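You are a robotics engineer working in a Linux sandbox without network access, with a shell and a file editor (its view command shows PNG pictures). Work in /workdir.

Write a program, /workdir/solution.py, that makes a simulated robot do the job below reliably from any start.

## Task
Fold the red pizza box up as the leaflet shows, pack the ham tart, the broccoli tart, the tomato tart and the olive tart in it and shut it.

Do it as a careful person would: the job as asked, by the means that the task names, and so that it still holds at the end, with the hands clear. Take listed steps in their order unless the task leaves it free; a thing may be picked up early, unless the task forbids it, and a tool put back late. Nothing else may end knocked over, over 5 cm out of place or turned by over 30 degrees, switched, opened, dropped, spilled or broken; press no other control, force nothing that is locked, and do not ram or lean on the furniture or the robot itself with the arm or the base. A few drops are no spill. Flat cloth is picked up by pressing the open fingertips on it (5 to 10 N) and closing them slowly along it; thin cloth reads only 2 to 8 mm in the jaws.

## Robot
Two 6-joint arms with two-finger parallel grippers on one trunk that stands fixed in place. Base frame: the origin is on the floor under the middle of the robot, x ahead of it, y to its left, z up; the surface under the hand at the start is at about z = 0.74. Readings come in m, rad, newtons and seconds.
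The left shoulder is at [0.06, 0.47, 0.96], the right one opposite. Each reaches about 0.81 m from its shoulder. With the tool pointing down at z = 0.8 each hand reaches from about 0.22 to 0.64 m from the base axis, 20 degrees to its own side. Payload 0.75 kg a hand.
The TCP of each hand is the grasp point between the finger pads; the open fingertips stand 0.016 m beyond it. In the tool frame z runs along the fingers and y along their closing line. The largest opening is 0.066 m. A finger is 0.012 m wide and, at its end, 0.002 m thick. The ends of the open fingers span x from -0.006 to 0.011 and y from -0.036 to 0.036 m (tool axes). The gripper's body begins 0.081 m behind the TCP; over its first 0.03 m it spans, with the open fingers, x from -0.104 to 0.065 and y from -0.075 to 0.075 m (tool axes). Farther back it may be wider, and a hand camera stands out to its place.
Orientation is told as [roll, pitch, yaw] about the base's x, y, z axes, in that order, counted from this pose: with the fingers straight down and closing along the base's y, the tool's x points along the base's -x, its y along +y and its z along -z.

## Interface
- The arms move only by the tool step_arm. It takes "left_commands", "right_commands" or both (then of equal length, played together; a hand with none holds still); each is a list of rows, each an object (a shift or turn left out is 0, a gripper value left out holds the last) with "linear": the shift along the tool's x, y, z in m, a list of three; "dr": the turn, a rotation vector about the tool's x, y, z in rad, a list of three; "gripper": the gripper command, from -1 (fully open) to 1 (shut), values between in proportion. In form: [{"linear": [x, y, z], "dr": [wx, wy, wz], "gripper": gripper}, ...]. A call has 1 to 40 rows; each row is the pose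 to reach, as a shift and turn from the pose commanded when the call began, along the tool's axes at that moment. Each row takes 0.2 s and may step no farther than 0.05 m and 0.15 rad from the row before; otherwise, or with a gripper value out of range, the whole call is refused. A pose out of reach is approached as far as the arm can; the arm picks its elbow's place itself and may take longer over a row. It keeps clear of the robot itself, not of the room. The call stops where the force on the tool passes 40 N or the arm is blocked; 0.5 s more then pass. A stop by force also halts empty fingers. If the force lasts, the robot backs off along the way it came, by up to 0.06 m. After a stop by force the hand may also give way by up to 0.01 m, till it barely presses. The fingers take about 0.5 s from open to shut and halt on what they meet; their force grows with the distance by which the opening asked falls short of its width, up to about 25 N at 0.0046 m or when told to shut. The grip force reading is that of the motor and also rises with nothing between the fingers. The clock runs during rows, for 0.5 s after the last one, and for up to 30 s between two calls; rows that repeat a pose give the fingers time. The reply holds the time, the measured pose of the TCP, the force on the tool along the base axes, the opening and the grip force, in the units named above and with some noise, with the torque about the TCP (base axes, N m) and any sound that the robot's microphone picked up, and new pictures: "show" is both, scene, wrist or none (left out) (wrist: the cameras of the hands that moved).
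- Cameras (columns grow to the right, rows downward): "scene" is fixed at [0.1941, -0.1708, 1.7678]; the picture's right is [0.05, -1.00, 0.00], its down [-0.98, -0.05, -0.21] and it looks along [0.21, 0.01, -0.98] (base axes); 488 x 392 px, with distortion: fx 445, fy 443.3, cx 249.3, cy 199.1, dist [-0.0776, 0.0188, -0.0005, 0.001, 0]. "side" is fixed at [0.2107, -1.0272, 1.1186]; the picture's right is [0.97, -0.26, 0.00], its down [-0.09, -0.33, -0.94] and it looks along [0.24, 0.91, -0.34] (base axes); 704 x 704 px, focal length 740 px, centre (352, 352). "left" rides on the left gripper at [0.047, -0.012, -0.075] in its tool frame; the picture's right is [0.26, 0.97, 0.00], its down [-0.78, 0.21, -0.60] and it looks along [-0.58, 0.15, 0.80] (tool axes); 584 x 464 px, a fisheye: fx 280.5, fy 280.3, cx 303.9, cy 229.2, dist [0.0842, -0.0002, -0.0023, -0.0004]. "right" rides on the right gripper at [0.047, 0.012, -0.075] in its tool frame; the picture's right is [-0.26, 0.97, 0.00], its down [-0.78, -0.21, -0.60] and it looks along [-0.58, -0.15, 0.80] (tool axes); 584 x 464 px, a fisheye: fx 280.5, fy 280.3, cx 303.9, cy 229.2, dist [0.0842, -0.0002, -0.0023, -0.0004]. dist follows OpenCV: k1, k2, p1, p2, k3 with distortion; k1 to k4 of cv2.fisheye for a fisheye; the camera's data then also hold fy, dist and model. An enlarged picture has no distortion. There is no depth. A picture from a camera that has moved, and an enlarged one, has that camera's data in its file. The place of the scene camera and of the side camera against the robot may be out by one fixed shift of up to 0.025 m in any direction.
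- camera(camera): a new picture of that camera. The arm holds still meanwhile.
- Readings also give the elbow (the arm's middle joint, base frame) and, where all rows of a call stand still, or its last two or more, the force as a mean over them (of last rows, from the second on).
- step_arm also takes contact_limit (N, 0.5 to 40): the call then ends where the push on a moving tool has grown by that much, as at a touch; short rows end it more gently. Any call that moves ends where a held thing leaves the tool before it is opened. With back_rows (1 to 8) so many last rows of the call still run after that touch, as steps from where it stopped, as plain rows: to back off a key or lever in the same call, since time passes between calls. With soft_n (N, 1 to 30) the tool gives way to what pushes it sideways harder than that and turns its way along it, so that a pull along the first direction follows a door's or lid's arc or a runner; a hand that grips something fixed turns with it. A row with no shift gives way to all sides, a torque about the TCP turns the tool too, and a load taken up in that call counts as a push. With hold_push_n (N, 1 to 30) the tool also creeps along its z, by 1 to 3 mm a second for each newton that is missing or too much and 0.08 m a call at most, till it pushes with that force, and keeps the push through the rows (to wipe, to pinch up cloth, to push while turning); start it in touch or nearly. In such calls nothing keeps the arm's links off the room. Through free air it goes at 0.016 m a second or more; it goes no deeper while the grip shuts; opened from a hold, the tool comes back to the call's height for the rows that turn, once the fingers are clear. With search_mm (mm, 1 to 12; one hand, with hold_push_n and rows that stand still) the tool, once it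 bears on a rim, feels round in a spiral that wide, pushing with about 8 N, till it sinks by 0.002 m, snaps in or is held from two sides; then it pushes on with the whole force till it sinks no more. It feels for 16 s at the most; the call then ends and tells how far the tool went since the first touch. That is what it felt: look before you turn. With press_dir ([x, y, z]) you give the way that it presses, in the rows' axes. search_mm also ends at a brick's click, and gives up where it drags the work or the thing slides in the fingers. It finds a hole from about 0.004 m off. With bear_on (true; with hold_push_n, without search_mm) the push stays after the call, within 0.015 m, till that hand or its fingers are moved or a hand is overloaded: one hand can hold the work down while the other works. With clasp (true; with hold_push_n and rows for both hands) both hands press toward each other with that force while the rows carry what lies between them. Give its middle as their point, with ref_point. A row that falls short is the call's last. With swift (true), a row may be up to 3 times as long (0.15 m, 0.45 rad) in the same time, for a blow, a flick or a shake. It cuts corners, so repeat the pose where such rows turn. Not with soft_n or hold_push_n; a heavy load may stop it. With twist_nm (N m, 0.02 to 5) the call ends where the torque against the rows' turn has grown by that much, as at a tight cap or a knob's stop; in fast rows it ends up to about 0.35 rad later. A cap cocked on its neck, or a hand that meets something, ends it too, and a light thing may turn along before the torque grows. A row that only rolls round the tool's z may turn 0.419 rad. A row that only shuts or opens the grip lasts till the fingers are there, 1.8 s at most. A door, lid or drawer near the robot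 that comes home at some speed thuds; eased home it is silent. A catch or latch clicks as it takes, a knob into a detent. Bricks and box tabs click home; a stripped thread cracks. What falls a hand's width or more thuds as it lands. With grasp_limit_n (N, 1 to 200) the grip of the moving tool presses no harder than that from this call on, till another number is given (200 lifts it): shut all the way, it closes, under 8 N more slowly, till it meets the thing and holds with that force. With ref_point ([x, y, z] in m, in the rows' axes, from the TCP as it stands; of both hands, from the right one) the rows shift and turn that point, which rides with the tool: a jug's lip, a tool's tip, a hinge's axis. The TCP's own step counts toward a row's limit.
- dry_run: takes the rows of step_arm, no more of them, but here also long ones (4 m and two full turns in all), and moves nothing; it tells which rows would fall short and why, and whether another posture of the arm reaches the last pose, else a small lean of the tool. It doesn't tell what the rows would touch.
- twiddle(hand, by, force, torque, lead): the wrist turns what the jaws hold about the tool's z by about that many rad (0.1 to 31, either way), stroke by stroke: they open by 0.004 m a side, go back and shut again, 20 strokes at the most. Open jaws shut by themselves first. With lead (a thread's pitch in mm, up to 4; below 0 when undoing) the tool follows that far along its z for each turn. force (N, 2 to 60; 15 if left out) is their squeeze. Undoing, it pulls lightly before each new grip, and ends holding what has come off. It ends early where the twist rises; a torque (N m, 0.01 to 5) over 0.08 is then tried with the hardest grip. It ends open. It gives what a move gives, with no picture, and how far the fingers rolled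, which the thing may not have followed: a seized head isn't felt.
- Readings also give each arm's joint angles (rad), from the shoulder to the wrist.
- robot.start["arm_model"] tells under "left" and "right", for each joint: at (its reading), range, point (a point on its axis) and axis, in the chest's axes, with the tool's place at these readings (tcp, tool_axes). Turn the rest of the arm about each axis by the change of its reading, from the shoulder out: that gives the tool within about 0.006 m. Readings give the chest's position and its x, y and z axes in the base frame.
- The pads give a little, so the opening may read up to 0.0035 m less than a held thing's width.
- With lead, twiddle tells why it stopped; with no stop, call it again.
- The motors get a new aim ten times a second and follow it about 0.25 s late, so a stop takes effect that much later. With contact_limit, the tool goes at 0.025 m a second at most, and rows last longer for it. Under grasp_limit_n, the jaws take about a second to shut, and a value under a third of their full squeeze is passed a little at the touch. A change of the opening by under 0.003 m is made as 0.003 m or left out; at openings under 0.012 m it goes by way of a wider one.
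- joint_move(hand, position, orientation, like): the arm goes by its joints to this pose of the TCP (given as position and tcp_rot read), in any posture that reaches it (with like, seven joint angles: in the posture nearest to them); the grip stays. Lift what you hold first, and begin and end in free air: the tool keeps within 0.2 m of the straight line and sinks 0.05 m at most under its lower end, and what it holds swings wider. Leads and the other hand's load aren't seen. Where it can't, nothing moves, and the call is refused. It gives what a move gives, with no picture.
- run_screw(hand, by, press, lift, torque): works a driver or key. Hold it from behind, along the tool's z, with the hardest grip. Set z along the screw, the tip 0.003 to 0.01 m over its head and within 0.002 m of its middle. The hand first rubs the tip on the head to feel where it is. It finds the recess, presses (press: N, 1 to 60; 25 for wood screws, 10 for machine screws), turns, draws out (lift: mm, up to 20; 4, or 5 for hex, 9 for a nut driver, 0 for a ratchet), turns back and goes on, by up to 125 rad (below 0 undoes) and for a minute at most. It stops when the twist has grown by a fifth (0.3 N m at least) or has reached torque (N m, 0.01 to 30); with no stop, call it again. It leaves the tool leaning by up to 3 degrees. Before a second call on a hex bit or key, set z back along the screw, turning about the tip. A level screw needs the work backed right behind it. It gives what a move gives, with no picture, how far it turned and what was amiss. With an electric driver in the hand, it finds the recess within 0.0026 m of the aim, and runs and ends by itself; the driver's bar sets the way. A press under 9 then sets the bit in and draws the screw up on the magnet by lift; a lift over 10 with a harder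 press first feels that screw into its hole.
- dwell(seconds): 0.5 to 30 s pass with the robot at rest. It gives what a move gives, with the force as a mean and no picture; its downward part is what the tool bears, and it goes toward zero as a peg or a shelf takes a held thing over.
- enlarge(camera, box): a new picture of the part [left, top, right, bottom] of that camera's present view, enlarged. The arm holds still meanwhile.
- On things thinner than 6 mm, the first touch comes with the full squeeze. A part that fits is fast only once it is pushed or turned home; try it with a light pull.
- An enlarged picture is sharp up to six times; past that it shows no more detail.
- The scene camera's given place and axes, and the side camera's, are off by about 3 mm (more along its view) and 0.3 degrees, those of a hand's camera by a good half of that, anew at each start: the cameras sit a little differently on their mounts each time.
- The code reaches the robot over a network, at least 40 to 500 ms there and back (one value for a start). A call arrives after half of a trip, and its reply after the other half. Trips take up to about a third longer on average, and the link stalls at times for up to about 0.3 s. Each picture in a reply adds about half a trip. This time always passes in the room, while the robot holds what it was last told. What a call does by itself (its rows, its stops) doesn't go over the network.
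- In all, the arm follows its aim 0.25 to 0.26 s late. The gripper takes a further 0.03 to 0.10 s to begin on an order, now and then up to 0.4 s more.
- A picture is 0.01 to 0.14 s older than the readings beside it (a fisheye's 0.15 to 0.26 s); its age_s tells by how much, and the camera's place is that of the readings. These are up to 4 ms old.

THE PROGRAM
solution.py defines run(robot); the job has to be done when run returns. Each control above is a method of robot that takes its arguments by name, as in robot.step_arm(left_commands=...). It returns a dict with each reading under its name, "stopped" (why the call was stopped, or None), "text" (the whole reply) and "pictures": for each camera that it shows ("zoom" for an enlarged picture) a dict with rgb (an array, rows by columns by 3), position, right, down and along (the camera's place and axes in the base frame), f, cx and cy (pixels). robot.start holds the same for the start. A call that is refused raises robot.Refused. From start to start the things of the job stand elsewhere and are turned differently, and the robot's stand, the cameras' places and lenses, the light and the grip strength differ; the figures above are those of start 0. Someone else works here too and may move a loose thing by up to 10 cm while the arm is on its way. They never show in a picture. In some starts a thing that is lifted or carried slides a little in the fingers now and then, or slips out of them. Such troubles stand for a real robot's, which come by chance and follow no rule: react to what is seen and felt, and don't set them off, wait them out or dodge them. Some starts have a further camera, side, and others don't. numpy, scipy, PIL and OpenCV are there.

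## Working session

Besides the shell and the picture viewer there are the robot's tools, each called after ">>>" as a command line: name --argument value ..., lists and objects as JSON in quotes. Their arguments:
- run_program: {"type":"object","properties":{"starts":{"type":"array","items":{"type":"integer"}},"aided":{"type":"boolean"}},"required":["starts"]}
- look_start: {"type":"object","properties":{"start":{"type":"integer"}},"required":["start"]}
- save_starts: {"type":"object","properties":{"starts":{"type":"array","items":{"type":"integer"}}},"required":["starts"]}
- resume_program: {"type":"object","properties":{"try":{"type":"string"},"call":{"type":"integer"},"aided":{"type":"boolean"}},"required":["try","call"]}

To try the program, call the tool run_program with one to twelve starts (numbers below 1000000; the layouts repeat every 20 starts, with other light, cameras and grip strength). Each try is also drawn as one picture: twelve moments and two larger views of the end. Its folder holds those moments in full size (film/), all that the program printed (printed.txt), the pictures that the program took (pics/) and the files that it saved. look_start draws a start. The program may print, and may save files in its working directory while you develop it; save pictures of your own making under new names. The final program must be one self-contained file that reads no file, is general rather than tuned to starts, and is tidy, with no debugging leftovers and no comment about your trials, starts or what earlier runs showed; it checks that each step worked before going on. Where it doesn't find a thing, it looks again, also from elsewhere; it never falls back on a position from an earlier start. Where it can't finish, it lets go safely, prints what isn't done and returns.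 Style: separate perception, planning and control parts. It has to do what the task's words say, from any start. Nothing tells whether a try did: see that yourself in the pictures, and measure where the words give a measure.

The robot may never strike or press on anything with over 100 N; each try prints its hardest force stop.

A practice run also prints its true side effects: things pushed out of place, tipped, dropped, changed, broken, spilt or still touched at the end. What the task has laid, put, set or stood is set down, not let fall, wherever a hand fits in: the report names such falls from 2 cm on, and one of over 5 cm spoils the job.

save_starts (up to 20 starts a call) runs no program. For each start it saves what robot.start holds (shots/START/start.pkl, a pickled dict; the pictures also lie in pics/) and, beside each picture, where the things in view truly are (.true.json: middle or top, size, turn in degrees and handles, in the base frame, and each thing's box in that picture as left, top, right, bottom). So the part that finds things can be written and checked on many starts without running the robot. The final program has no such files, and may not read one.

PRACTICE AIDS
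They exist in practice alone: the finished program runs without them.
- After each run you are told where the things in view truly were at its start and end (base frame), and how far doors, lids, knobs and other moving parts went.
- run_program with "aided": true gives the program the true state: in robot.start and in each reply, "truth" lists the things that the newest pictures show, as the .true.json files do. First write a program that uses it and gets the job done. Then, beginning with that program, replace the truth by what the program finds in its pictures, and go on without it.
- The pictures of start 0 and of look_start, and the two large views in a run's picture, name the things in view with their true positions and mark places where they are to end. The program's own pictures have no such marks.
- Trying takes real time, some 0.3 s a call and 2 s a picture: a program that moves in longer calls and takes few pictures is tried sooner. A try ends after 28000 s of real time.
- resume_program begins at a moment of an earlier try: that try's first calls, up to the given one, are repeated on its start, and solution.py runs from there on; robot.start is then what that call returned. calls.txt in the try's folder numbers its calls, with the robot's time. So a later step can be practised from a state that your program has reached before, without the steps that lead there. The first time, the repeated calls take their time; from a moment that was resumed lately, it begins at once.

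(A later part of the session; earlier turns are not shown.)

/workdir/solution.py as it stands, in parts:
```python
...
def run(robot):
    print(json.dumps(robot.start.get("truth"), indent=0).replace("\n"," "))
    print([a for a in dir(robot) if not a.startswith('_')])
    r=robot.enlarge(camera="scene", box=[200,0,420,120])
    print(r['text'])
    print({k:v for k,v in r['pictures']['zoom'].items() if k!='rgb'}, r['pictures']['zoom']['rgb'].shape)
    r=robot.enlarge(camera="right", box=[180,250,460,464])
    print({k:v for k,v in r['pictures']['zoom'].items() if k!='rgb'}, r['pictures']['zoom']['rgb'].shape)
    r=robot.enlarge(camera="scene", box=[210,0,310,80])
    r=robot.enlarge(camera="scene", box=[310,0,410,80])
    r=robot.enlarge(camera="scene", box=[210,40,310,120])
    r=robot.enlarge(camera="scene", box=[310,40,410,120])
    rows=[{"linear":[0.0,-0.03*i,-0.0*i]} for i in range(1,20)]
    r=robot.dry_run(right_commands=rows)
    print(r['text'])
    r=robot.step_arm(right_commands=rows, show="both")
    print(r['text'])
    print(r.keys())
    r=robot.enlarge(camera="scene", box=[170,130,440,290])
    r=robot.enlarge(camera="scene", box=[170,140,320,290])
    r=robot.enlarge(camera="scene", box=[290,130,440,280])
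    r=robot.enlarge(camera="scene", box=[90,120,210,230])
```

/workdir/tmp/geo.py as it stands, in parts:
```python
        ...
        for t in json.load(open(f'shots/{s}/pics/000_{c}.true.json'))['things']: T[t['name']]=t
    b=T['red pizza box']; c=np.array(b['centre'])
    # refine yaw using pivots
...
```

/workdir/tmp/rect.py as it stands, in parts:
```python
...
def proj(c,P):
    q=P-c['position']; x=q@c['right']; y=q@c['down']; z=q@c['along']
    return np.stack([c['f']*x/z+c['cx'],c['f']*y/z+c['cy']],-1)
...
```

View /workdir/tmp/a.png

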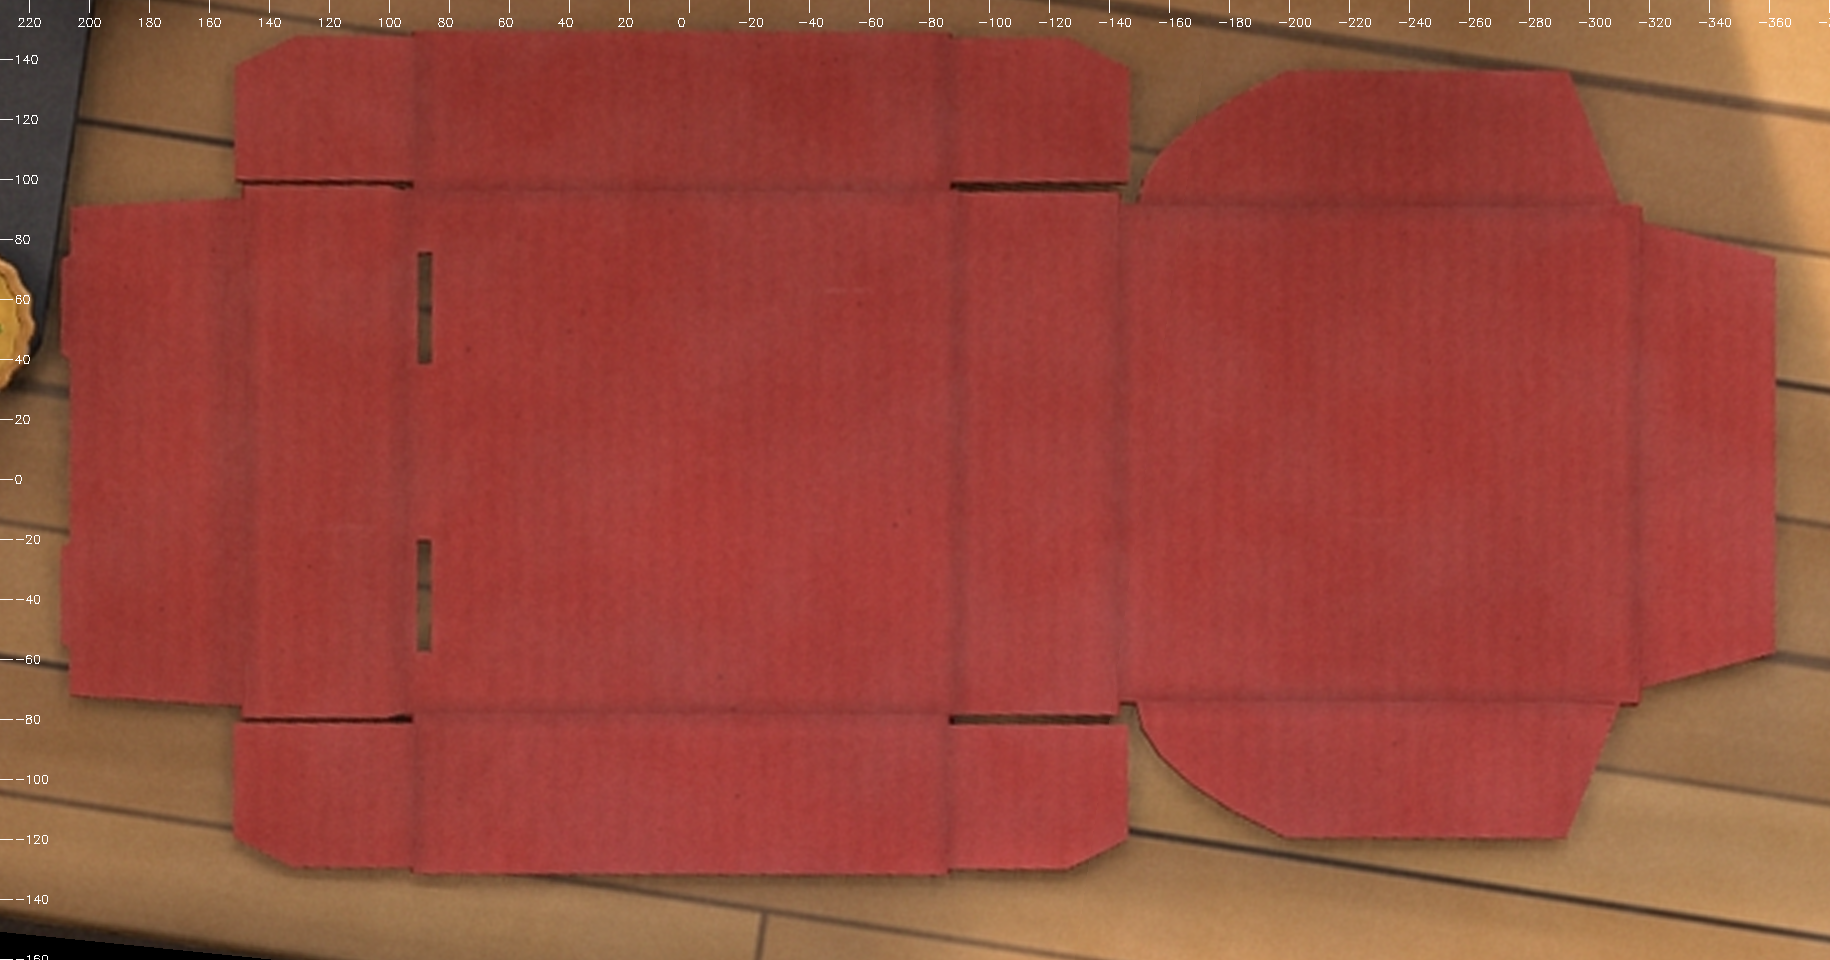

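```bash
cd /workdir && mkdir -p dev
cat > dev/lib0.py <<'EOF'
import json, pickle, numpy as np, cv2
from scipy.spatial.transform import Rotation as Rot
np.set_printoptions(precision=4, suppress=True, linewidth=160)
DOWN = np.diag([-1.0, 1.0, -1.0])
def rv(v): return Rot.from_rotvec(v).as_matrix()
def logr(R): return Rot.from_matrix(R).as_rotvec()
def rz(a): return rv([0,0,a])
def ry(a): return rv([0,a,0])
def rx(a): return rv([a,0,0])
def A(*v): return np.array(v,float)
D=np.radians
def rpy(r): return Rot.from_euler('xyz', r).as_matrix() @ DOWN
class Bot:
    def __init__(s, robot):
        s.robot=robot; s.r=robot.start; s.log=[]; s.truth={}
        s.cmd={}; s.grip={}
        for h in ('left','right'):
            p,R=s.meas(h); s.cmd[h]=(p,R); s.grip[h]=1-2*s.r[h+'_width']/0.066
            s.grip[h]=float(np.clip(s.grip[h],-1,1))
        s.note(robot.start)
    def note(s,r):
        if 'left_position' in r: s.r=r
        for t in r.get('truth') or []: s.truth[t['name'].replace('red pizza box ','')]=t
        s.log.append({k:v for k,v in r.items() if k!='pictures'}|{'cmd':dict(s.cmd)})
        return r
    def save(s): pickle.dump(s.log,open('log.pkl','wb'))
    def meas(s,h): return np.array(s.r[h+'_position']), rpy(s.r[h+'_tcp_rot'])
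    def path(s,h,wps,v,w):
        p,R=s.cmd[h]; g=s.grip[h]; out=[]
        for wp in wps:
            p1,R1=wp[0],wp[1]; g1=wp[2] if len(wp)>2 and wp[2] is not None else g
            d=logr(R.T@R1); n=max(1,int(np.ceil(max(np.linalg.norm(p1-p)/v,np.linalg.norm(d)/w)-1e-6)))
            for i in range(1,n+1): out.append((p+(p1-p)*i/n,R@rv(d*i/n),g+(g1-g)*i/n))
            p,R,g=p1,R1,g1
        return out
    def go(s,v=0.03,w=0.12,hold=0,opt={},**wps):
        P={h:s.path(h,x,v,w) for h,x in wps.items()}
        n=max(len(x) for x in P.values())+hold
        for h in P: P[h]+= [P[h][-1]]*(n-len(P[h]))
        for i in range(0,n,40):
            kw={}
            for h in P:
                p0,R0=s.cmd[h]
                kw[h+'_commands']=[{'linear':(R0.T@(p-p0)).tolist(),'dr':logr(R0.T@R).tolist(),'gripper':float(g)} for p,R,g in P[h][i:i+40]]
                p,R,g=P[h][i:i+40][-1]; s.cmd[h]=(p,R); s.grip[h]=g
            r=s.note(s.robot.step_arm(**kw,**opt))
            extra=[l for l in r['text'].split('\n') if not l.startswith(('time:','left_','right_','chest','right joints','left joints'))]
            if extra: print('   !!',extra)
            if r['stopped']:
                print('   STOPPED',r['stopped'])
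                for h in P: s.cmd[h]=s.meas(h)
                break
        return r
    def settle(s,h,p,R,n=2):
        for i in range(n):
            pm,Rm=s.meas(h); pc,Rc=s.cmd[h]
            s.go(**{h:[(pc+(p-pm),R@Rm.T@Rc)]})
    def pic(s,c): return s.note(s.robot.camera(camera=c))['pictures'][c]
    def zoom(s,c,P,half):
        cam=s.robot.start['pictures'].get(c) if not hasattr(s,'cams') else s.cams[c]
        q=np.array(P)-cam['position']; z=q@cam['along']; x=cam['f']*(q@cam['right'])/z+cam['cx']; y=cam['f']*(q@cam['down'])/z+cam['cy']
        H,W=cam['rgb'].shape[:2]; a=half*cam['f']/z; b=a*H/W
        return s.note(s.robot.enlarge(camera=c,box=[int(max(0,x-a)),int(max(0,y-b)),int(min(W,x+a)),int(min(H,y+b))]))['pictures']['zoom']
    def show(s,h,tag=''):
        pm,Rm=s.meas(h); pc,Rc=s.cmd[h]
        print(f"{tag} {h} t={s.r['time']} p={pm} err={np.round((pm-pc)*1000,1)} rerr={np.round(np.degrees(logr(Rm@Rc.T)),1)} F={s.r[h+'_contact_force']} w={s.r[h+'_width']}")
    def angles(s):
        return ' '.join(f"{n.replace(' ','_')}={t['now']:.0f}" for n,t in s.truth.items() if 'now' in t and abs(t['now'])>0.5)
    def box(s):
        t=s.truth['red pizza box']; return np.array(t['centre'])+[0,0,0.0003], rz(D(t['yaw']+180))
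EOF
cat > dev/e1.py <<'EOF'
def run(robot):
    b=Bot(robot); c,Rb=b.box()
    b.show('right'); b.show('left')
    rng=np.random.default_rng(0)
    poses=[]
    for (u,v,z) in [(0,-.05,.2),(0,.1,.15),(.05,-.2,.15),(-.05,-.1,.08),(0,0,.06)]:
        for yaw,tx,ty in [(0,0,0),(90,0,0),(-90,0,0),(0,30,0),(0,-30,0),(40,0,-30)]:
            poses.append((c+Rb@A(u,v,z), rx(D(tx))@ry(D(ty))@rz(D(yaw))@DOWN))
    for p,R in poses:
        b.go(right=[(p,R)],opt={'show':'wrist'},hold=2); b.show('right')
    p=A(0.36,-0.45,0.85)
    b.go(right=[(p,DOWN)]); b.zoom('side',p+[0,0,.05],0.13)
    b.go(right=[(p,rz(D(75))@DOWN)]); b.zoom('side',p+[0,0,.05],0.13)
    b.go(right=[(p,rz(D(75))@DOWN,1)],hold=2); b.zoom('side',p+[0,0,.02],0.05);b.pic('right')
    b.go(right=[(p,rz(D(-15))@DOWN,1)],hold=2); b.zoom('side',p+[0,0,.02],0.05);b.zoom('side',p+[0,0,.05],0.13)
    b.go(right=[(p,rz(D(-15))@DOWN,-1)],hold=2); b.zoom('side',p+[0,0,.02],0.05)
    b.save()
EOF
cat dev/lib0.py dev/e1.py > solution.py
```

```text
(no output)
```

>>> run_program --starts '[0]' --aided true

```text
start 0: the program ran to its end; ended at 139 s after 42 calls; force stops 0; side effects: none; picture: runs/003_start0/film.png
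truly, at the start (base frame, m): red pizza box middle [0.376, -0.22, 0.741], turned -171.0 degrees; ham tart middle [0.365, 0.156, 0.758], turned 80.0 degrees; red pizza box inside top [0.376, -0.221, 0.743], turned -171.0 degrees; broccoli tart middle [0.377, 0.021, 0.759], turned 151.0 degrees; tomato tart middle [0.457, 0.164, 0.759], turned 106.0 degrees; olive tart middle [0.536, -0.019, 0.756], turned -139.0 degrees; red pizza box front wall middle [0.358, -0.103, 0.741], turned to -0.0 degrees (shut 90.0, open 0.0); red pizza box wall top middle [0.354, -0.073, 0.741], turned to -0.0 degrees (shut 90.0, open 0.0); red pizza box right front ear middle [0.247, -0.121, 0.741], turned to -0.0 degrees (shut 90.0, open 0.0); red pizza box inner wall middle [0.349, -0.044, 0.741], turned to -0.0 degrees (shut 90.0, open 0.0); red pizza box right side middle [0.264, -0.237, 0.741], turned to 0.0 degrees (shut 90.0, open 0.0); serving slate middle [0.46, 0.085, 0.744], turned -90.0 degrees; red pizza box left front ear middle [0.47, -0.087, 0.741], turned to -0.0 degrees (shut 90.0, open 0.0); red pizza box left side middle [0.488, -0.203, 0.741], turned to 0.0 degrees (shut 90.0, open 0.0); red pizza box back wall middle [0.394, -0.337, 0.741], turned to -0.0 degrees (shut 90.0, open 0.0); red pizza box right back ear middle [0.282, -0.353, 0.741], turned to 0.0 degrees (shut 90.0, open 0.0)
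truly, at the end (base frame, m): red pizza box middle [0.376, -0.22, 0.741], turned -171.0 degrees; ham tart middle [0.365, 0.156, 0.758], turned 80.0 degrees; red pizza box inside top [0.376, -0.221, 0.743], turned -171.0 degrees; broccoli tart middle [0.377, 0.021, 0.759], turned 151.0 degrees; tomato tart middle [0.457, 0.164, 0.759], turned 106.0 degrees; olive tart middle [0.536, -0.019, 0.756], turned -139.0 degrees; red pizza box right lid wing middle [0.31, -0.467, 0.741], turned to 0.0 degrees (shut 90.0, open 0.0); red pizza box lid middle [0.411, -0.448, 0.741], turned to 0.0 degrees (shut 90.0, open 0.0); red pizza box back wall middle [0.394, -0.337, 0.741], turned to -0.0 degrees (shut 90.0, open 0.0); red pizza box right back ear middle [0.282, -0.353, 0.741], turned to 0.0 degrees (shut 90.0, open 0.0); red pizza box lid flap middle [0.427, -0.556, 0.741], turned to 0.0 degrees (shut 90.0, open 0.0); red pizza box left lid wing middle [0.513, -0.436, 0.741], turned to 0.0 degrees (shut 90.0, open 0.0); red pizza box left back ear middle [0.505, -0.319, 0.741], turned to 0.0 degrees (shut 90.0, open 0.0); red pizza box right side middle [0.264, -0.237, 0.741], turned to 0.0 degrees (shut 90.0, open 0.0); serving slate middle [0.46, 0.085, 0.744], turned -90.0 degrees; red pizza box left side middle [0.488, -0.203, 0.741], turned to 0.0 degrees (shut 90.0, open 0.0)
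truly, parts that move: red pizza box front wall turns from 90 (shut) to 0 (open) degrees: -0 at the start, -0 to -0 on the way, -0 at the end; red pizza box wall top turns from 90 (shut) to 0 (open) degrees: -0 at the start, -0 to -0 on the way, -0 at the end; red pizza box right front ear turns from 90 (shut) to 0 (open) degrees: -0 at the start, -0 to -0 on the way, -0 at the end; red pizza box inner wall turns from 90 (shut) to 0 (open) degrees: -0 at the start, -0 to -0 on the way, -0 at the end; red pizza box right side turns from 90 (shut) to 0 (open) degrees: 0 at the start, 0 to 0 on the way, 0 at the end; red pizza box left front ear turns from 90 (shut) to 0 (open) degrees: -0 at the start, -0 to -0 on the way, -0 at the end; red pizza box left side turns from 90 (shut) to 0 (open) degrees: 0 at the start, 0 to 0 on the way, 0 at the end; red pizza box back wall turns from 90 (shut) to 0 (open) degrees: -0 at the start, -0 to -0 on the way, -0 at the end
4] F=[-2.7, -4.0, 0.6] w=0.066
 right t=37.7 p=[ 0.3602 -0.1205  0.8949] err=[-0.2  0.7  3.6] rerr=[ 0.5 -0.1  0.3] F=[-4.6, -5.8, 0.1] w=0.066
 right t=41.9 p=[ 0.3604 -0.1193  0.8879] err=[ 0.   1.9 -3.4] rerr=[0.1 0.1 0.2] F=[5.9, 6.1, -2.3] w=0.066
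 right t=45.0 p=[ 0.3603 -0.1213  0.8943] err=[-0.1 -0.1  3. ] rerr=[ 0.6 -0.1  0. ] F=[-9.8, -15.5, -1.7] w=0.066
 right t=48.0 p=[ 0.36   -0.1212  0.8819] err=[-0.4  0.  -9.4] rerr=[-0.9  0.8 -0.4] F=[6.0, 12.2, -2.9] w=0.066
 right t=51.7 p=[ 0.4553 -0.4075  0.8915] err=[-1.4  2.2  0.2] rerr=[0.8 0.  0.1] F=[-12.0, -1.5, -0.2] w=0.066
 right t=55.9 p=[ 0.4552 -0.4074  0.8915] err=[-1.5  2.3  0.2] rerr=[ 0.9 -0.  -0.4] F=[-7.1, -1.0, 0.7] w=0.066
 right t=62.6 p=[ 0.4555 -0.4075  0.8917] err=[-1.2  2.2  0.4] rerr=[0.8 0.2 0.3] F=[-9.2, -1.6, -0.5] w=0.066
 right t=66.8 p=[ 0.4543 -0.4072  0.8916] err=[-2.4  2.5  0.3] rerr=[ 0.7  0.1 -0.1] F=[-11.4, 2.3, 0.9] w=0.066
 right t=70.1 p=[ 0.4551 -0.4088  0.8925] err=[-1.6  0.9  1.2] rerr=[ 0.9 -0.1  0.1] F=[-10.7, -5.9, -0.3] w=0.066
 right t=73.0 p=[ 0.4568 -0.4071  0.8843] err=[ 0.1  2.6 -7. ] rerr=[0.5 1.  0.1] F=[10.5, 3.8, -3.3] w=0.066
 right t=76.0 p=[ 0.3424 -0.3258  0.8255] err=[0.1 0.8 4.2] rerr=[ 0.6 -0.4  0.2] F=[-5.9, -3.2, 2.0] w=0.066
 right t=80.2 p=[ 0.3422 -0.3247  0.8243] err=[-0.1  1.9  3. ] rerr=[ 0.7 -0.2 -0.1] F=[-6.5, -3.2, 0.8] w=0.066
 right t=87.0 p=[ 0.342  -0.3246  0.824 ] err=[-0.3  2.   2.7] rerr=[ 0.7 -0.2  0.5] F=[-2.7, -1.3, 2.1] w=0.066
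 right t=91.2 p=[ 0.3404 -0.3242  0.8242] err=[-1.9  2.4  2.9] rerr=[ 0.7 -0.3  0.2] F=[-8.3, -0.4, 3.1] w=0.066
 right t=94.4 p=[ 0.3423 -0.3254  0.8235] err=[0.  1.2 2.2] rerr=[ 0.9 -0.1  0. ] F=[-7.2, -6.6, 2.0] w=0.066
 right t=97.4 p=[ 0.343  -0.3242  0.819 ] err=[ 0.7  2.4 -2.3] rerr=[0.2 0.3 0. ] F=[6.9, 7.5, -4.2] w=0.066
 right t=100.4 p=[ 0.3752 -0.2182  0.8053] err=[-0.8  1.8  4. ] rerr=[ 0.5 -0.3  0.6] F=[-8.8, -6.4, 1.0] w=0.066
 right t=104.5 p=[ 0.3759 -0.2184  0.8054] err=[-0.1  1.6  4.1] rerr=[ 0.5 -0.1  0. ] F=[-9.1, -7.0, 1.3] w=0.066
 right t=111.4 p=[ 0.3759 -0.2186  0.8049] err=[-0.1  1.4  3.6] rerr=[0.3 0.  0.5] F=[-9.0, -7.0, 1.8] w=0.066
 right t=115.6 p=[ 0.3741 -0.2181  0.805 ] err=[-1.9  1.9  3.7] rerr=[ 0.4 -0.1  0.2] F=[-8.8, -3.4, 3.5] w=0.066
 right t=118.8 p=[ 0.3763 -0.2197  0.8045] err=[0.3 0.3 3.2] rerr=[ 0.9  0.1 -0.2] F=[-8.3, -9.7, 2.7] w=0.066
 right t=121.8 p=[ 0.375  -0.2191  0.7953] err=[-1.   0.9 -6. ] rerr=[-0.5  0.6 -0.1] F=[6.5, 8.9, -6.4] w=0.066
```

```bash
cd /workdir && ls runs/003_start0 && ls runs/003_start0/pics | grep png | tail -12 && cat > dev/mont.py <<'EOF'
import sys
from PIL import Image,ImageDraw
def mont(files,cols,w,out='tmp/a.png'):
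    ims=[Image.open(f).convert('RGB') for f in files]
    ims=[im.resize((w,int(im.height*w/im.width)),Image.LANCZOS) for im in ims]
    h=max(im.height for im in ims); rows=(len(ims)+cols-1)//cols
    W=Image.new('RGB',(cols*w,rows*h))
    for i,(f,im) in enumerate(zip(files,ims)):
        ImageDraw.Draw(im).text((3,3),f.split('/')[-1][:-4],fill=(255,255,0)); W.paste(im,((i%cols)*w,(i//cols)*h))
    W.save(out)
if __name__=='__main__': mont(sys.argv[3:],int(sys.argv[1]),int(sys.argv[2]))
EOF
python3 dev/mont.py 3 480 runs/003_start0/pics/*zoom.png
```

```text
calls.txt
film
film.png
log.pkl
pics
printed.txt
solution.py
039_right.png
040_right.png
042_right.png
043_right.png
045_right.png
047_zoom.png
050_zoom.png
052_zoom.png
053_right.png
056_zoom.png
057_zoom.png
059_zoom.png
```

View /workdir/tmp/a.png

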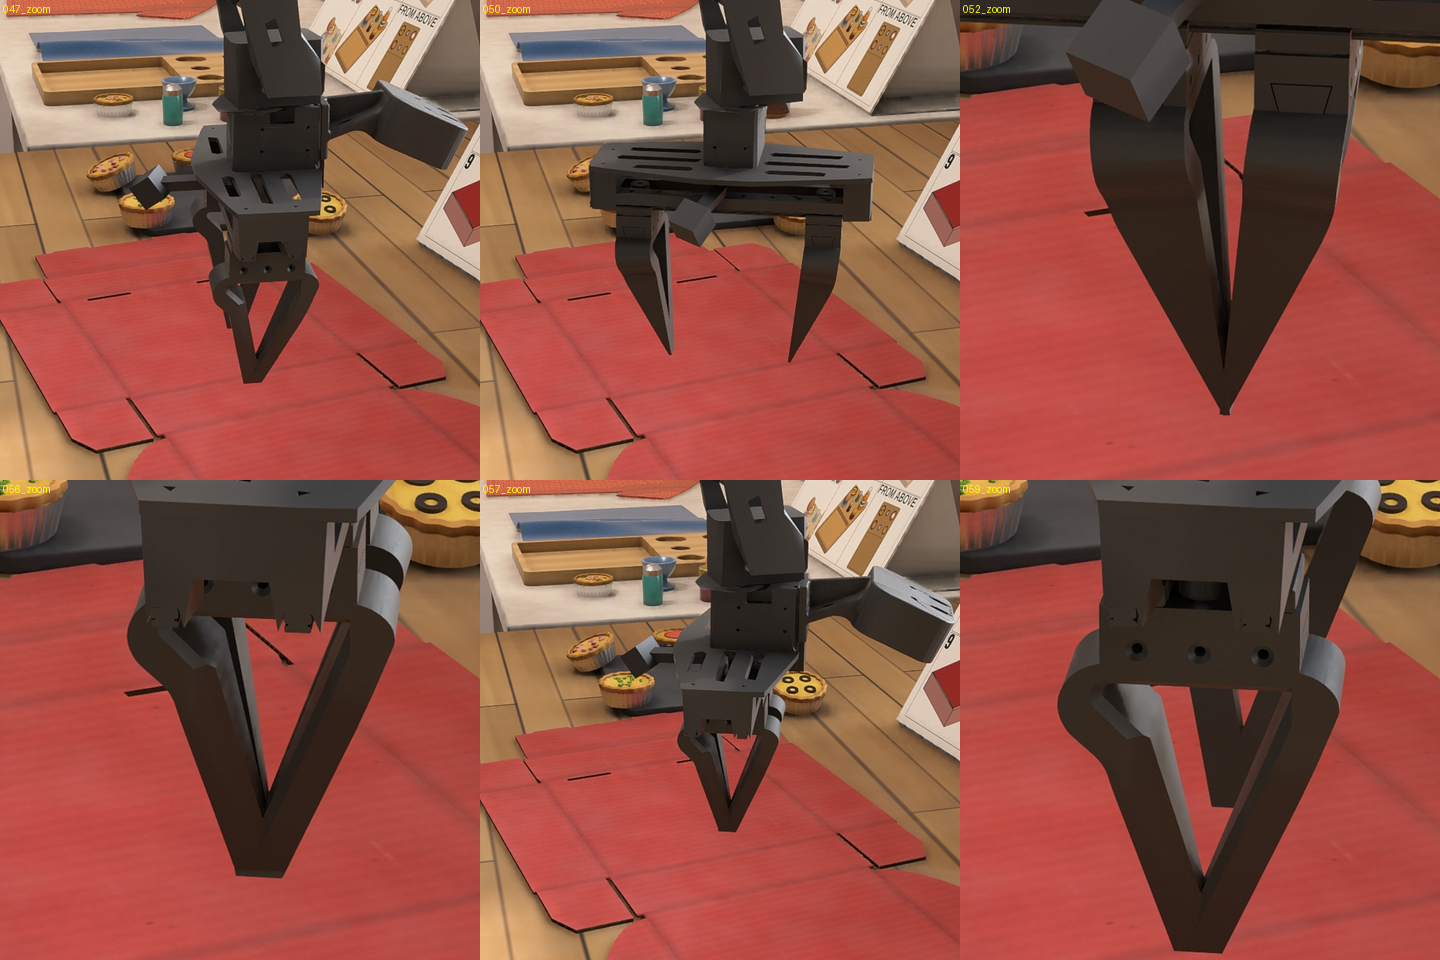

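```bash
cd /workdir && cat > dev/vis0.py <<'EOF'
import json, numpy as np, cv2
from scipy.spatial.transform import Rotation as Rot
from scipy.optimize import least_squares
from scipy.ndimage import map_coordinates
def load(p):
    d=json.load(open(p+'.json')); d={k:(np.array(v) if isinstance(v,list) else v) for k,v in d.items()}; d['rgb']=cv2.imread(p+'.png')[...,::-1].copy(); return d
def campose(c):
    R=np.stack([c['right'],c['down'],c['along']],1); U,_,Vt=np.linalg.svd(R); return np.array(c['position']),U@Vt
def pix(c,q):
    x,y,z=q[...,0],q[...,1],q[...,2]
    m=c.get('model'); fy=c.get('fy',c['f'])
    if m=='fisheye':
        r=np.hypot(x,y)+1e-12; t=np.arctan2(r,z); k=c['dist']; t2=t*t
        s=t*(1+t2*(k[0]+t2*(k[1]+t2*(k[2]+t2*k[3]))))/r; x,y=x*s,y*s
    else:
        x,y=x/z,y/z
        if m=='radial':
            k1,k2,p1,p2,k3=c['dist']; r2=x*x+y*y; s=1+r2*(k1+r2*(k2+r2*k3))
            x,y=x*s+2*p1*x*y+p2*(r2+2*x*x),y*s+p1*(r2+2*y*y)+2*p2*x*y
    return np.stack([c['f']*x+c['cx'],fy*y+c['cy']],-1)
HALF=np.array([(0,202.6),(32.2,202.6),(33,205.5),(64.5,205.5),(65.3,202.6),(81.2,202.6),(84.4,151.5),(84.4,148.3),(127.9,148.3),(137.8,128.1),(137.8,88.3),(139.7,88.3),(139.7,-88.3),(137.8,-88.3),(137.8,-128.1),(127.9,-148.3),(90.1,-148.3),(82,-148.3),(82,-151),(91,-152.5),(103,-160),(115,-177),(126.5,-200),(126.5,-293),(82,-310),(82,-317.3),(76,-317.3),(65.5,-361.5),(0,-361.5)])/1000
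def samples(step=0.005):
    P=[];N=[]
    for sg in (1,-1):
        for a,b in zip(HALF[:-1],HALF[1:]):
            L=np.linalg.norm(b-a)
            if L<0.012: continue
            t=(b-a)/L; n=np.array([-t[1],t[0]])
            for s in np.arange(0.004,L-0.003,step):
                p=a+t*s; P.append([sg*p[0],p[1],0]); N.append([sg*n[0],n[1],0])
    return np.array(P),np.array(N)
def redness(rgb):
    L=np.log(cv2.GaussianBlur(rgb.astype(np.float32),(0,0),0.7)+8)
    return L[...,0]-2*L[...,1]+L[...,2]
def fit(c,p,R,ranges=(40,25,12,6,4,3),draw=None):
    """p,R: camera in box frame (z=0 mid card)"""
    red=redness(c['rgb']); lum=cv2.GaussianBlur(c['rgb'][...,0].astype(np.float32),(0,0),1)
    P,N=samples(); H,W=red.shape
    for rg in ranges:
        P[:,2]=np.where(((p-P)*N).sum(1)>0,0.0015,0.0015)
        a=pix(c,(P-p)@R); T=np.stack([-N[:,1],N[:,0],N[:,2]],1)
        t=pix(c,(P+T*1e-3-p)@R)-a; n=np.stack([t[:,1],-t[:,0]],1); n/=np.linalg.norm(n,axis=1,keepdims=True)
        n*=np.sign(((pix(c,(P+N*1e-3-p)@R)-a)*n).sum(1))[:,None]
        s=np.arange(-rg-3,rg+3.01,0.5); X=a[:,None]+n[:,None]*s[None,:,None]
        v=map_coordinates(red,[X[...,1],X[...,0]],order=1,cval=np.nan); l=map_coordinates(lum,[X[...,1],X[...,0]],order=1,cval=0)
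        g=np.zeros_like(v); g[:,6:-6]=(v[:,3:-9]+v[:,4:-8]+v[:,5:-7]-v[:,7:-5]-v[:,8:-4]-v[:,9:-3])/3; 
        okk=np.zeros(v.shape,bool); okk[:,6:-6]=(l[:,12:]>0.6*l[:,:-12])&(v[:,:-12]>0.45)
        g=np.where(okk&np.isfinite(g),g,0); i=g.argmax(1); j=np.arange(len(P)); ok=g[j,i]>0.2
        i=np.clip(i,1,len(s)-2); den=g[j,i-1]-2*g[j,i]+g[j,i+1]; off=np.where(den<0,0.5*(g[j,i-1]-g[j,i+1])/np.minimum(den,-1e-9),0)
        m=a+n*(s[i]+0.5*off)[:,None]
        def res(x): return ((pix(c,(P[ok]-p-x[:3])@(Rot.from_rotvec(x[3:]).as_matrix()@R))-m[ok])*n[ok]).sum(1)
        o=least_squares(res,np.zeros(6),loss='cauchy',f_scale=max(0.5,rg/6),x_scale=[.001]*3+[.005]*3)
        p=p+o.x[:3]; R=Rot.from_rotvec(o.x[3:]).as_matrix()@R
    r=res(np.zeros(6)); J=o.jac; cov=np.linalg.pinv(J.T@J)
    if draw:
        im=cv2.resize(c['rgb'][...,::-1],None,fx=2,fy=2)
        for q in pix(c,(P-p)@R): cv2.circle(im,(int(q[0]*2+1),int(q[1]*2+1)),1,(0,255,0),-1)
        cv2.imwrite(draw,im)
    return p,R,ok.sum(),np.median(abs(r)),np.sqrt(np.diag(cov))
EOF
cat > tmp/t1.py <<'EOF'
import sys; sys.path.insert(0,'dev')
from lib0 import *; from vis0 import *
import glob
run=sys.argv[1]
log=pickle.load(open(run+'/log.pkl','rb'))
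c0=A(0.3762,-0.220,0.7413); Rb=rz(D(8.7))
for f in sorted(glob.glob(run+'/pics/*_right.png'))[:31]:
    k=int(f.split('/')[-1][:3]); c=load(f[:-4]); pc,Rc=campose(c); L=log[k]
    p,R,n,med,sd=fit(c,Rb.T@(pc-c0),Rb.T@Rc,draw=f'tmp/fit{k:02d}.png')
    p=c0+Rb@p; R=Rb@R; pm,Rm=np.array(L['right_position']),rpy(L['right_tcp_rot'])
    E=R@Rc.T; tcp=p+E@(pm-pc)
    print(k,n,f'{med:.2f} sd {sd[:3].max()*1000:.1f}','tcp',np.round((tcp-pm)*1000,1),'rot',np.round(np.degrees(logr(E)),1),'tool',np.round(np.degrees(Rm.T@logr(E)),1),np.round(L['right_joint angles'],2)[[0,1,3,4,5,6]])
EOF
python3 tmp/t1.py runs/003_start0
```

```text
0 228 0.14 sd 1.3 tcp [-3.7  3.7  2.1] rot [ 2.4 -0.5 -5.8] tool [-2.4 -0.4  5.8] [0.9  0.27 1.45 0.   1.43 0.9 ]
1 166 0.16 sd 1.3 tcp [-0.5  2.8  1.1] rot [ 2.1 -1.  -6.2] tool [-2.2 -1.   6.1] [0.56 0.16 1.79 0.   1.21 0.56]
2 143 0.11 sd 2.1 tcp [-1.1  3.6  1.2] rot [ 2.  -0.5 -6.2] tool [ 0.5 -2.1  6.1] [ 0.55  0.16  1.8   0.    1.21 -1.02]
4 161 0.10 sd 1.8 tcp [-1.6  2.   1.4] rot [ 1.8 -1.1 -6.1] tool [-1.7 -4.   4.7] [ 0.3   0.04  2.02  0.62  0.99 -0.02]
6 130 0.16 sd 2.7 tcp [ 1.9 -1.   3. ] rot [ 1.6  1.4 -6.3] tool [0.4 2.2 6.3] [ 0.74 -0.05  2.15 -0.53  0.72  0.39]
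7 137 0.11 sd 2.3 tcp [13.2  6.4  3.7] rot [ 2.4 -2.8 -5. ] tool [-2.4 -2.9  5. ] [0.86 0.43 1.52 0.   1.18 0.85]
9 133 0.12 sd 1.7 tcp [ 9.2  8.9 13.4] rot [ 4.8 -0.4 -5. ] tool [-0.5  4.8  5. ] [0.86 0.44 1.52 0.   1.18 2.42]
10 178 0.13 sd 1.1 tcp [-1.8  3.6  1.7] rot [ 2.3 -0.4 -6.1] tool [-2.3 -3.4  5. ] [0.69 0.3  1.87 0.63 0.72 0.26]
12 98 0.13 sd 3.5 tcp [-2.9  5.3  1.2] rot [ 2.1 -0.1 -6.1] tool [0.9 0.8 6.4] [ 1.05  0.34  1.82 -0.62  0.83  0.74]
13 193 0.11 sd 1.2 tcp [-33.6  -4.9  -8. ] rot [ 1.9 -0.4 -6.1] tool [-1.9 -0.5  6.1] [0.15 0.26 1.8  0.02 1.07 0.14]
15 89 0.11 sd 4.3 tcp [-27.8  -8.8  -8.4] rot [ 1.8  2.1 -6. ] tool [2.  1.8 6.1] [0.15 0.27 1.8  0.02 1.08 1.71]
16 184 0.11 sd 1.1 tcp [-27.7  -3.9  -9.7] rot [ 2.3 -2.6 -4.9] tool [-2.3 -4.7  2.8] [-0.1   0.3   1.85  0.6   1.13 -0.4 ]
18 126 0.12 sd 2.9 tcp [-30.4  -1.6 -24.8] rot [ 4.6  0.  -5. ] tool [-1.2 -1.1  6.6] [ 0.2   0.07  2.22 -0.25  0.37 -0.29]
19 122 0.13 sd 2.5 tcp [13.5 15.1  0. ] rot [ 1.5 -1.2 -6.3] tool [-1.4 -1.3  6.3] [0.47 0.18 2.22 0.01 0.74 0.46]
21 172 0.19 sd 1.3 tcp [11.9 15.1  0.8] rot [ 1.6 -1.  -6.3] tool [-1.1  1.6  6.3] [0.47 0.18 2.22 0.01 0.74 2.02]
22 131 0.14 sd 1.9 tcp [12.1 13.4 -0.4] rot [ 1.4 -1.5 -6.3] tool [-1.3 -4.5  4.7] [ 0.16  0.19  2.36  0.88  0.71 -0.56]
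24 107 0.10 sd 3.4 tcp [11.6 10.8  4.4] rot [ 0.9  1.3 -6.4] tool [1.  2.6 6. ] [ 0.67  0.09  2.53 -1.28  0.32  1.17]
25 77 0.17 sd 2.6 tcp [25.5 13.5 -5. ] rot [ 1.2 -3.2 -5.7] tool [-1.2 -3.3  5.7] [0.67 0.44 1.88 0.   0.82 0.66]
27 72 0.08 sd 3.8 tcp [22.1 14.5 15.4] rot [ 4.1 -0.9 -6. ] tool [-1.   4.   5.9] [0.67 0.44 1.87 0.01 0.83 2.23]
28 129 0.16 sd 0.8 tcp [12.6 -1.7  4.9] rot [ 1.9 -1.2 -6.4] tool [-1.9 -4.3  4.9] [ 0.45  0.38  2.11  0.92  0.61 -0.32]
30 124 0.14 sd 0.8 tcp [11.8 -0.9  4.1] rot [ 1.8 -0.8 -6.4] tool [1.7 0.4 6.5] [ 0.86  0.37  2.17 -1.02  0.46  1.07]
31 137 0.11 sd 1.0 tcp [-13.9   0.6  -2.7] rot [ 1.6 -1.1 -6.6] tool [-1.7 -1.2  6.5] [0.07 0.09 2.26 0.02 0.81 0.05]
33 123 0.17 sd 1.1 tcp [-11.   -4.6  -1.2] rot [ 0.4  1.4 -6.6] tool [-1.4 -0.2  6.6] [ 0.07  0.09  2.26  0.02  0.82 -1.25]Traceback (most recent call last):
  File "/workdir/tmp/t1.py", line 10, in <module>
    p=c0+Rb@p; R=Rb@R; pm,Rm=np.array(L['right_position']),rpy(L['right_tcp_rot'])
                                      ~^^^^^^^^^^^^^^^^^^
KeyError: 'right_position'
```

```bash
cd /workdir && python3 - <<'EOF'
import re
s=open('tmp/t1.py').read()
s=s.replace("for f in sorted(glob.glob(run+'/pics/*_right.png'))[:31]:","for kk,f in enumerate(sorted(glob.glob(run+'/pics/*_right.png'))[:31]):").replace("L=log[k]","L=log[kk]")
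open('tmp/t1.py','w').write(s)
EOF
python3 tmp/t1.py runs/003_start0; head -12 runs/003_start0/calls.txt
```

```text
0 228 0.14 sd 1.3 tcp [-3.7  3.7  2.1] rot [ 2.4 -0.5 -5.8] tool [-2.4 -0.4  5.8] [0.9  0.27 1.45 0.   1.43 0.9 ]
1 166 0.16 sd 1.3 tcp [-0.5  2.8  1.1] rot [ 2.1 -1.  -6.2] tool [-2.2 -1.   6.1] [0.56 0.16 1.79 0.   1.21 0.56]
2 143 0.11 sd 2.1 tcp [-1.1  3.6  1.2] rot [ 2.  -0.5 -6.2] tool [ 0.5 -2.1  6.1] [ 0.55  0.16  1.8   0.    1.21 -1.02]
4 161 0.10 sd 1.8 tcp [-1.4  2.2  1.5] rot [ 1.8 -1.1 -6.1] tool [-1.   1.9  6.1] [0.55 0.16 1.8  0.01 1.2  2.11]
6 130 0.16 sd 2.7 tcp [ 1.9 -1.2  3. ] rot [ 1.6  1.4 -6.3] tool [-1.5 -2.   6.2] [ 0.3   0.04  2.02  0.62  0.99 -0.02]
7 137 0.11 sd 2.3 tcp [-2.   3.1 -1.7] rot [ 2.4 -2.8 -5. ] tool [-2.4 -0.1  5.7] [ 0.74  0.34  1.58 -0.36  1.58  0.81]
9 133 0.12 sd 1.7 tcp [-4.   4.5  1. ] rot [ 4.8 -0.4 -5. ] tool [-1.1 -1.4  6.7] [ 0.74 -0.05  2.15 -0.53  0.72  0.39]
10 178 0.13 sd 1.1 tcp [-2.2  3.5  1.6] rot [ 2.3 -0.4 -6.1] tool [-2.3 -0.5  6.1] [0.86 0.43 1.52 0.   1.18 0.85]
12 98 0.13 sd 3.5 tcp [-3.1  4.8  1.2] rot [ 2.1 -0.1 -6.1] tool [ 0.1 -2.   6.2] [ 0.86  0.44  1.52 -0.    1.18 -0.7 ]
13 193 0.11 sd 1.2 tcp [-2.5  3.4  1.1] rot [ 1.9 -0.4 -6.1] tool [-0.5  1.9  6.1] [0.86 0.44 1.52 0.   1.18 2.42]
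15 89 0.11 sd 4.3 tcp [ 3.2 -0.4  3.7] rot [ 1.8  2.1 -6. ] tool [-1.8 -1.2  6.3] [0.69 0.3  1.87 0.63 0.72 0.26]
16 184 0.11 sd 1.1 tcp [-3.4  2.8 -2. ] rot [ 2.3 -2.6 -4.9] tool [-2.3  0.1  5.5] [ 0.98  0.74  1.07 -0.28  1.76  0.99]
18 126 0.12 sd 2.9 tcp [-5.1  5.  -1.3] rot [ 4.6  0.  -5. ] tool [-1.3 -0.9  6.6] [ 1.05  0.34  1.82 -0.62  0.83  0.74]
19 122 0.13 sd 2.5 tcp [ 2.4  1.5 -0.1] rot [ 1.5 -1.2 -6.3] tool [-1.5 -1.3  6.3] [0.15 0.26 1.8  0.02 1.07 0.14]
21 172 0.19 sd 1.3 tcp [0.8 1.4 0.2] rot [ 1.6 -1.  -6.3] tool [ 1.1 -1.6  6.3] [ 0.15  0.26  1.8   0.02  1.07 -1.42]
22 131 0.14 sd 1.9 tcp [ 0.5 -0.2  0.1] rot [ 1.4 -1.5 -6.3] tool [-1.5  1.4  6.3] [0.15 0.27 1.8  0.02 1.08 1.71]
24 107 0.10 sd 3.4 tcp [ 3.2 -2.3  0.6] rot [ 0.9  1.3 -6.4] tool [-0.9 -2.1  6.2] [-0.1   0.3   1.85  0.6   1.13 -0.4 ]
25 77 0.17 sd 2.6 tcp [ 1.2  4.9 -5.4] rot [ 1.2 -3.2 -5.7] tool [-1.2 -0.   6.5] [ 0.38  0.38  1.72 -0.49  1.29  0.58]
27 72 0.08 sd 3.8 tcp [0.7 2.1 2.7] rot [ 4.1 -0.9 -6. ] tool [ 0.1 -1.2  7.2] [ 0.2   0.07  2.22 -0.25  0.37 -0.29]
28 129 0.16 sd 0.8 tcp [0.4 1.9 0.6] rot [ 1.9 -1.2 -6.4] tool [-1.9 -1.3  6.4] [0.47 0.18 2.22 0.01 0.74 0.46]
30 124 0.14 sd 0.8 tcp [-0.2  2.6  0.3] rot [ 1.8 -0.8 -6.4] tool [ 0.9 -1.8  6.4] [ 0.47  0.18  2.22  0.01  0.74 -1.11]
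31 137 0.11 sd 1.0 tcp [0.4 1.6 0.6] rot [ 1.6 -1.1 -6.6] tool [-1.2  1.5  6.6] [0.47 0.18 2.22 0.01 0.74 2.02]
33 123 0.17 sd 1.1 tcp [ 2.6 -3.5 -0.2] rot [ 0.4  1.4 -6.6] tool [-0.4 -2.1  6.4] [ 0.16  0.19  2.36  0.88  0.71 -0.56]
34 125 0.13 sd 0.9 tcp [-3.   3.1 -2.7] rot [ 2.3 -3.  -5.3] tool [-2.2 -0.   6.1] [ 0.71  0.38  2.01 -0.42  1.14  0.96]
36 105 0.09 sd 2.0 tcp [-5.3  2.9 -0.4] rot [ 4.7  0.8 -5.3] tool [-1.6 -0.3  6.9] [ 0.67  0.09  2.53 -1.28  0.32  1.17]
37 79 0.13 sd 1.1 tcp [-0.4  3.2  0.6] rot [ 2.  -0.7 -6.4] tool [-2.  -0.8  6.4] [0.67 0.44 1.88 0.   0.82 0.66]
39 87 0.10 sd 1.6 tcp [-0.2  3.3  0.6] rot [ 1.9 -0.4 -6.3] tool [ 0.5 -1.9  6.3] [ 0.67  0.44  1.87  0.01  0.83 -0.91]
40 149 0.09 sd 0.7 tcp [-0.9  2.6  0.5] rot [ 1.7 -0.9 -6.4] tool [-0.9  1.7  6.4] [0.67 0.44 1.87 0.01 0.83 2.23]
42 45 0.19 sd 46.4 tcp [ 24.7  56.  -35.3] rot [ 3.1 -4.7 -3.7] tool [-3.1 -6.   0.8] [ 0.45  0.38  2.11  0.92  0.61 -0.32]
43 142 0.10 sd 1.0 tcp [-3.1  3.5 -2.5] rot [ 2.2 -2.7 -5.3] tool [-2.2  0.2  5.9] [ 0.83  0.66  1.56 -0.34  1.33  0.99]
45 84 0.13 sd 4.3 tcp [-3.5  3.3 -0.5] rot [ 4.5  0.9 -5.3] tool [-1.6 -0.1  6.9] [ 0.86  0.37  2.17 -1.02  0.46  1.07]
1 2.3 s step_arm
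2 6.5 s step_arm
3 13.3 s step_arm
4 17.6 s step_arm
5 20.8 s step_arm
6 23.7 s step_arm
7 26.7 s step_arm
8 30.9 s step_arm
9 37.7 s step_arm
10 41.9 s step_arm
11 45.0 s step_arm
12 48.0 s step_arm
```

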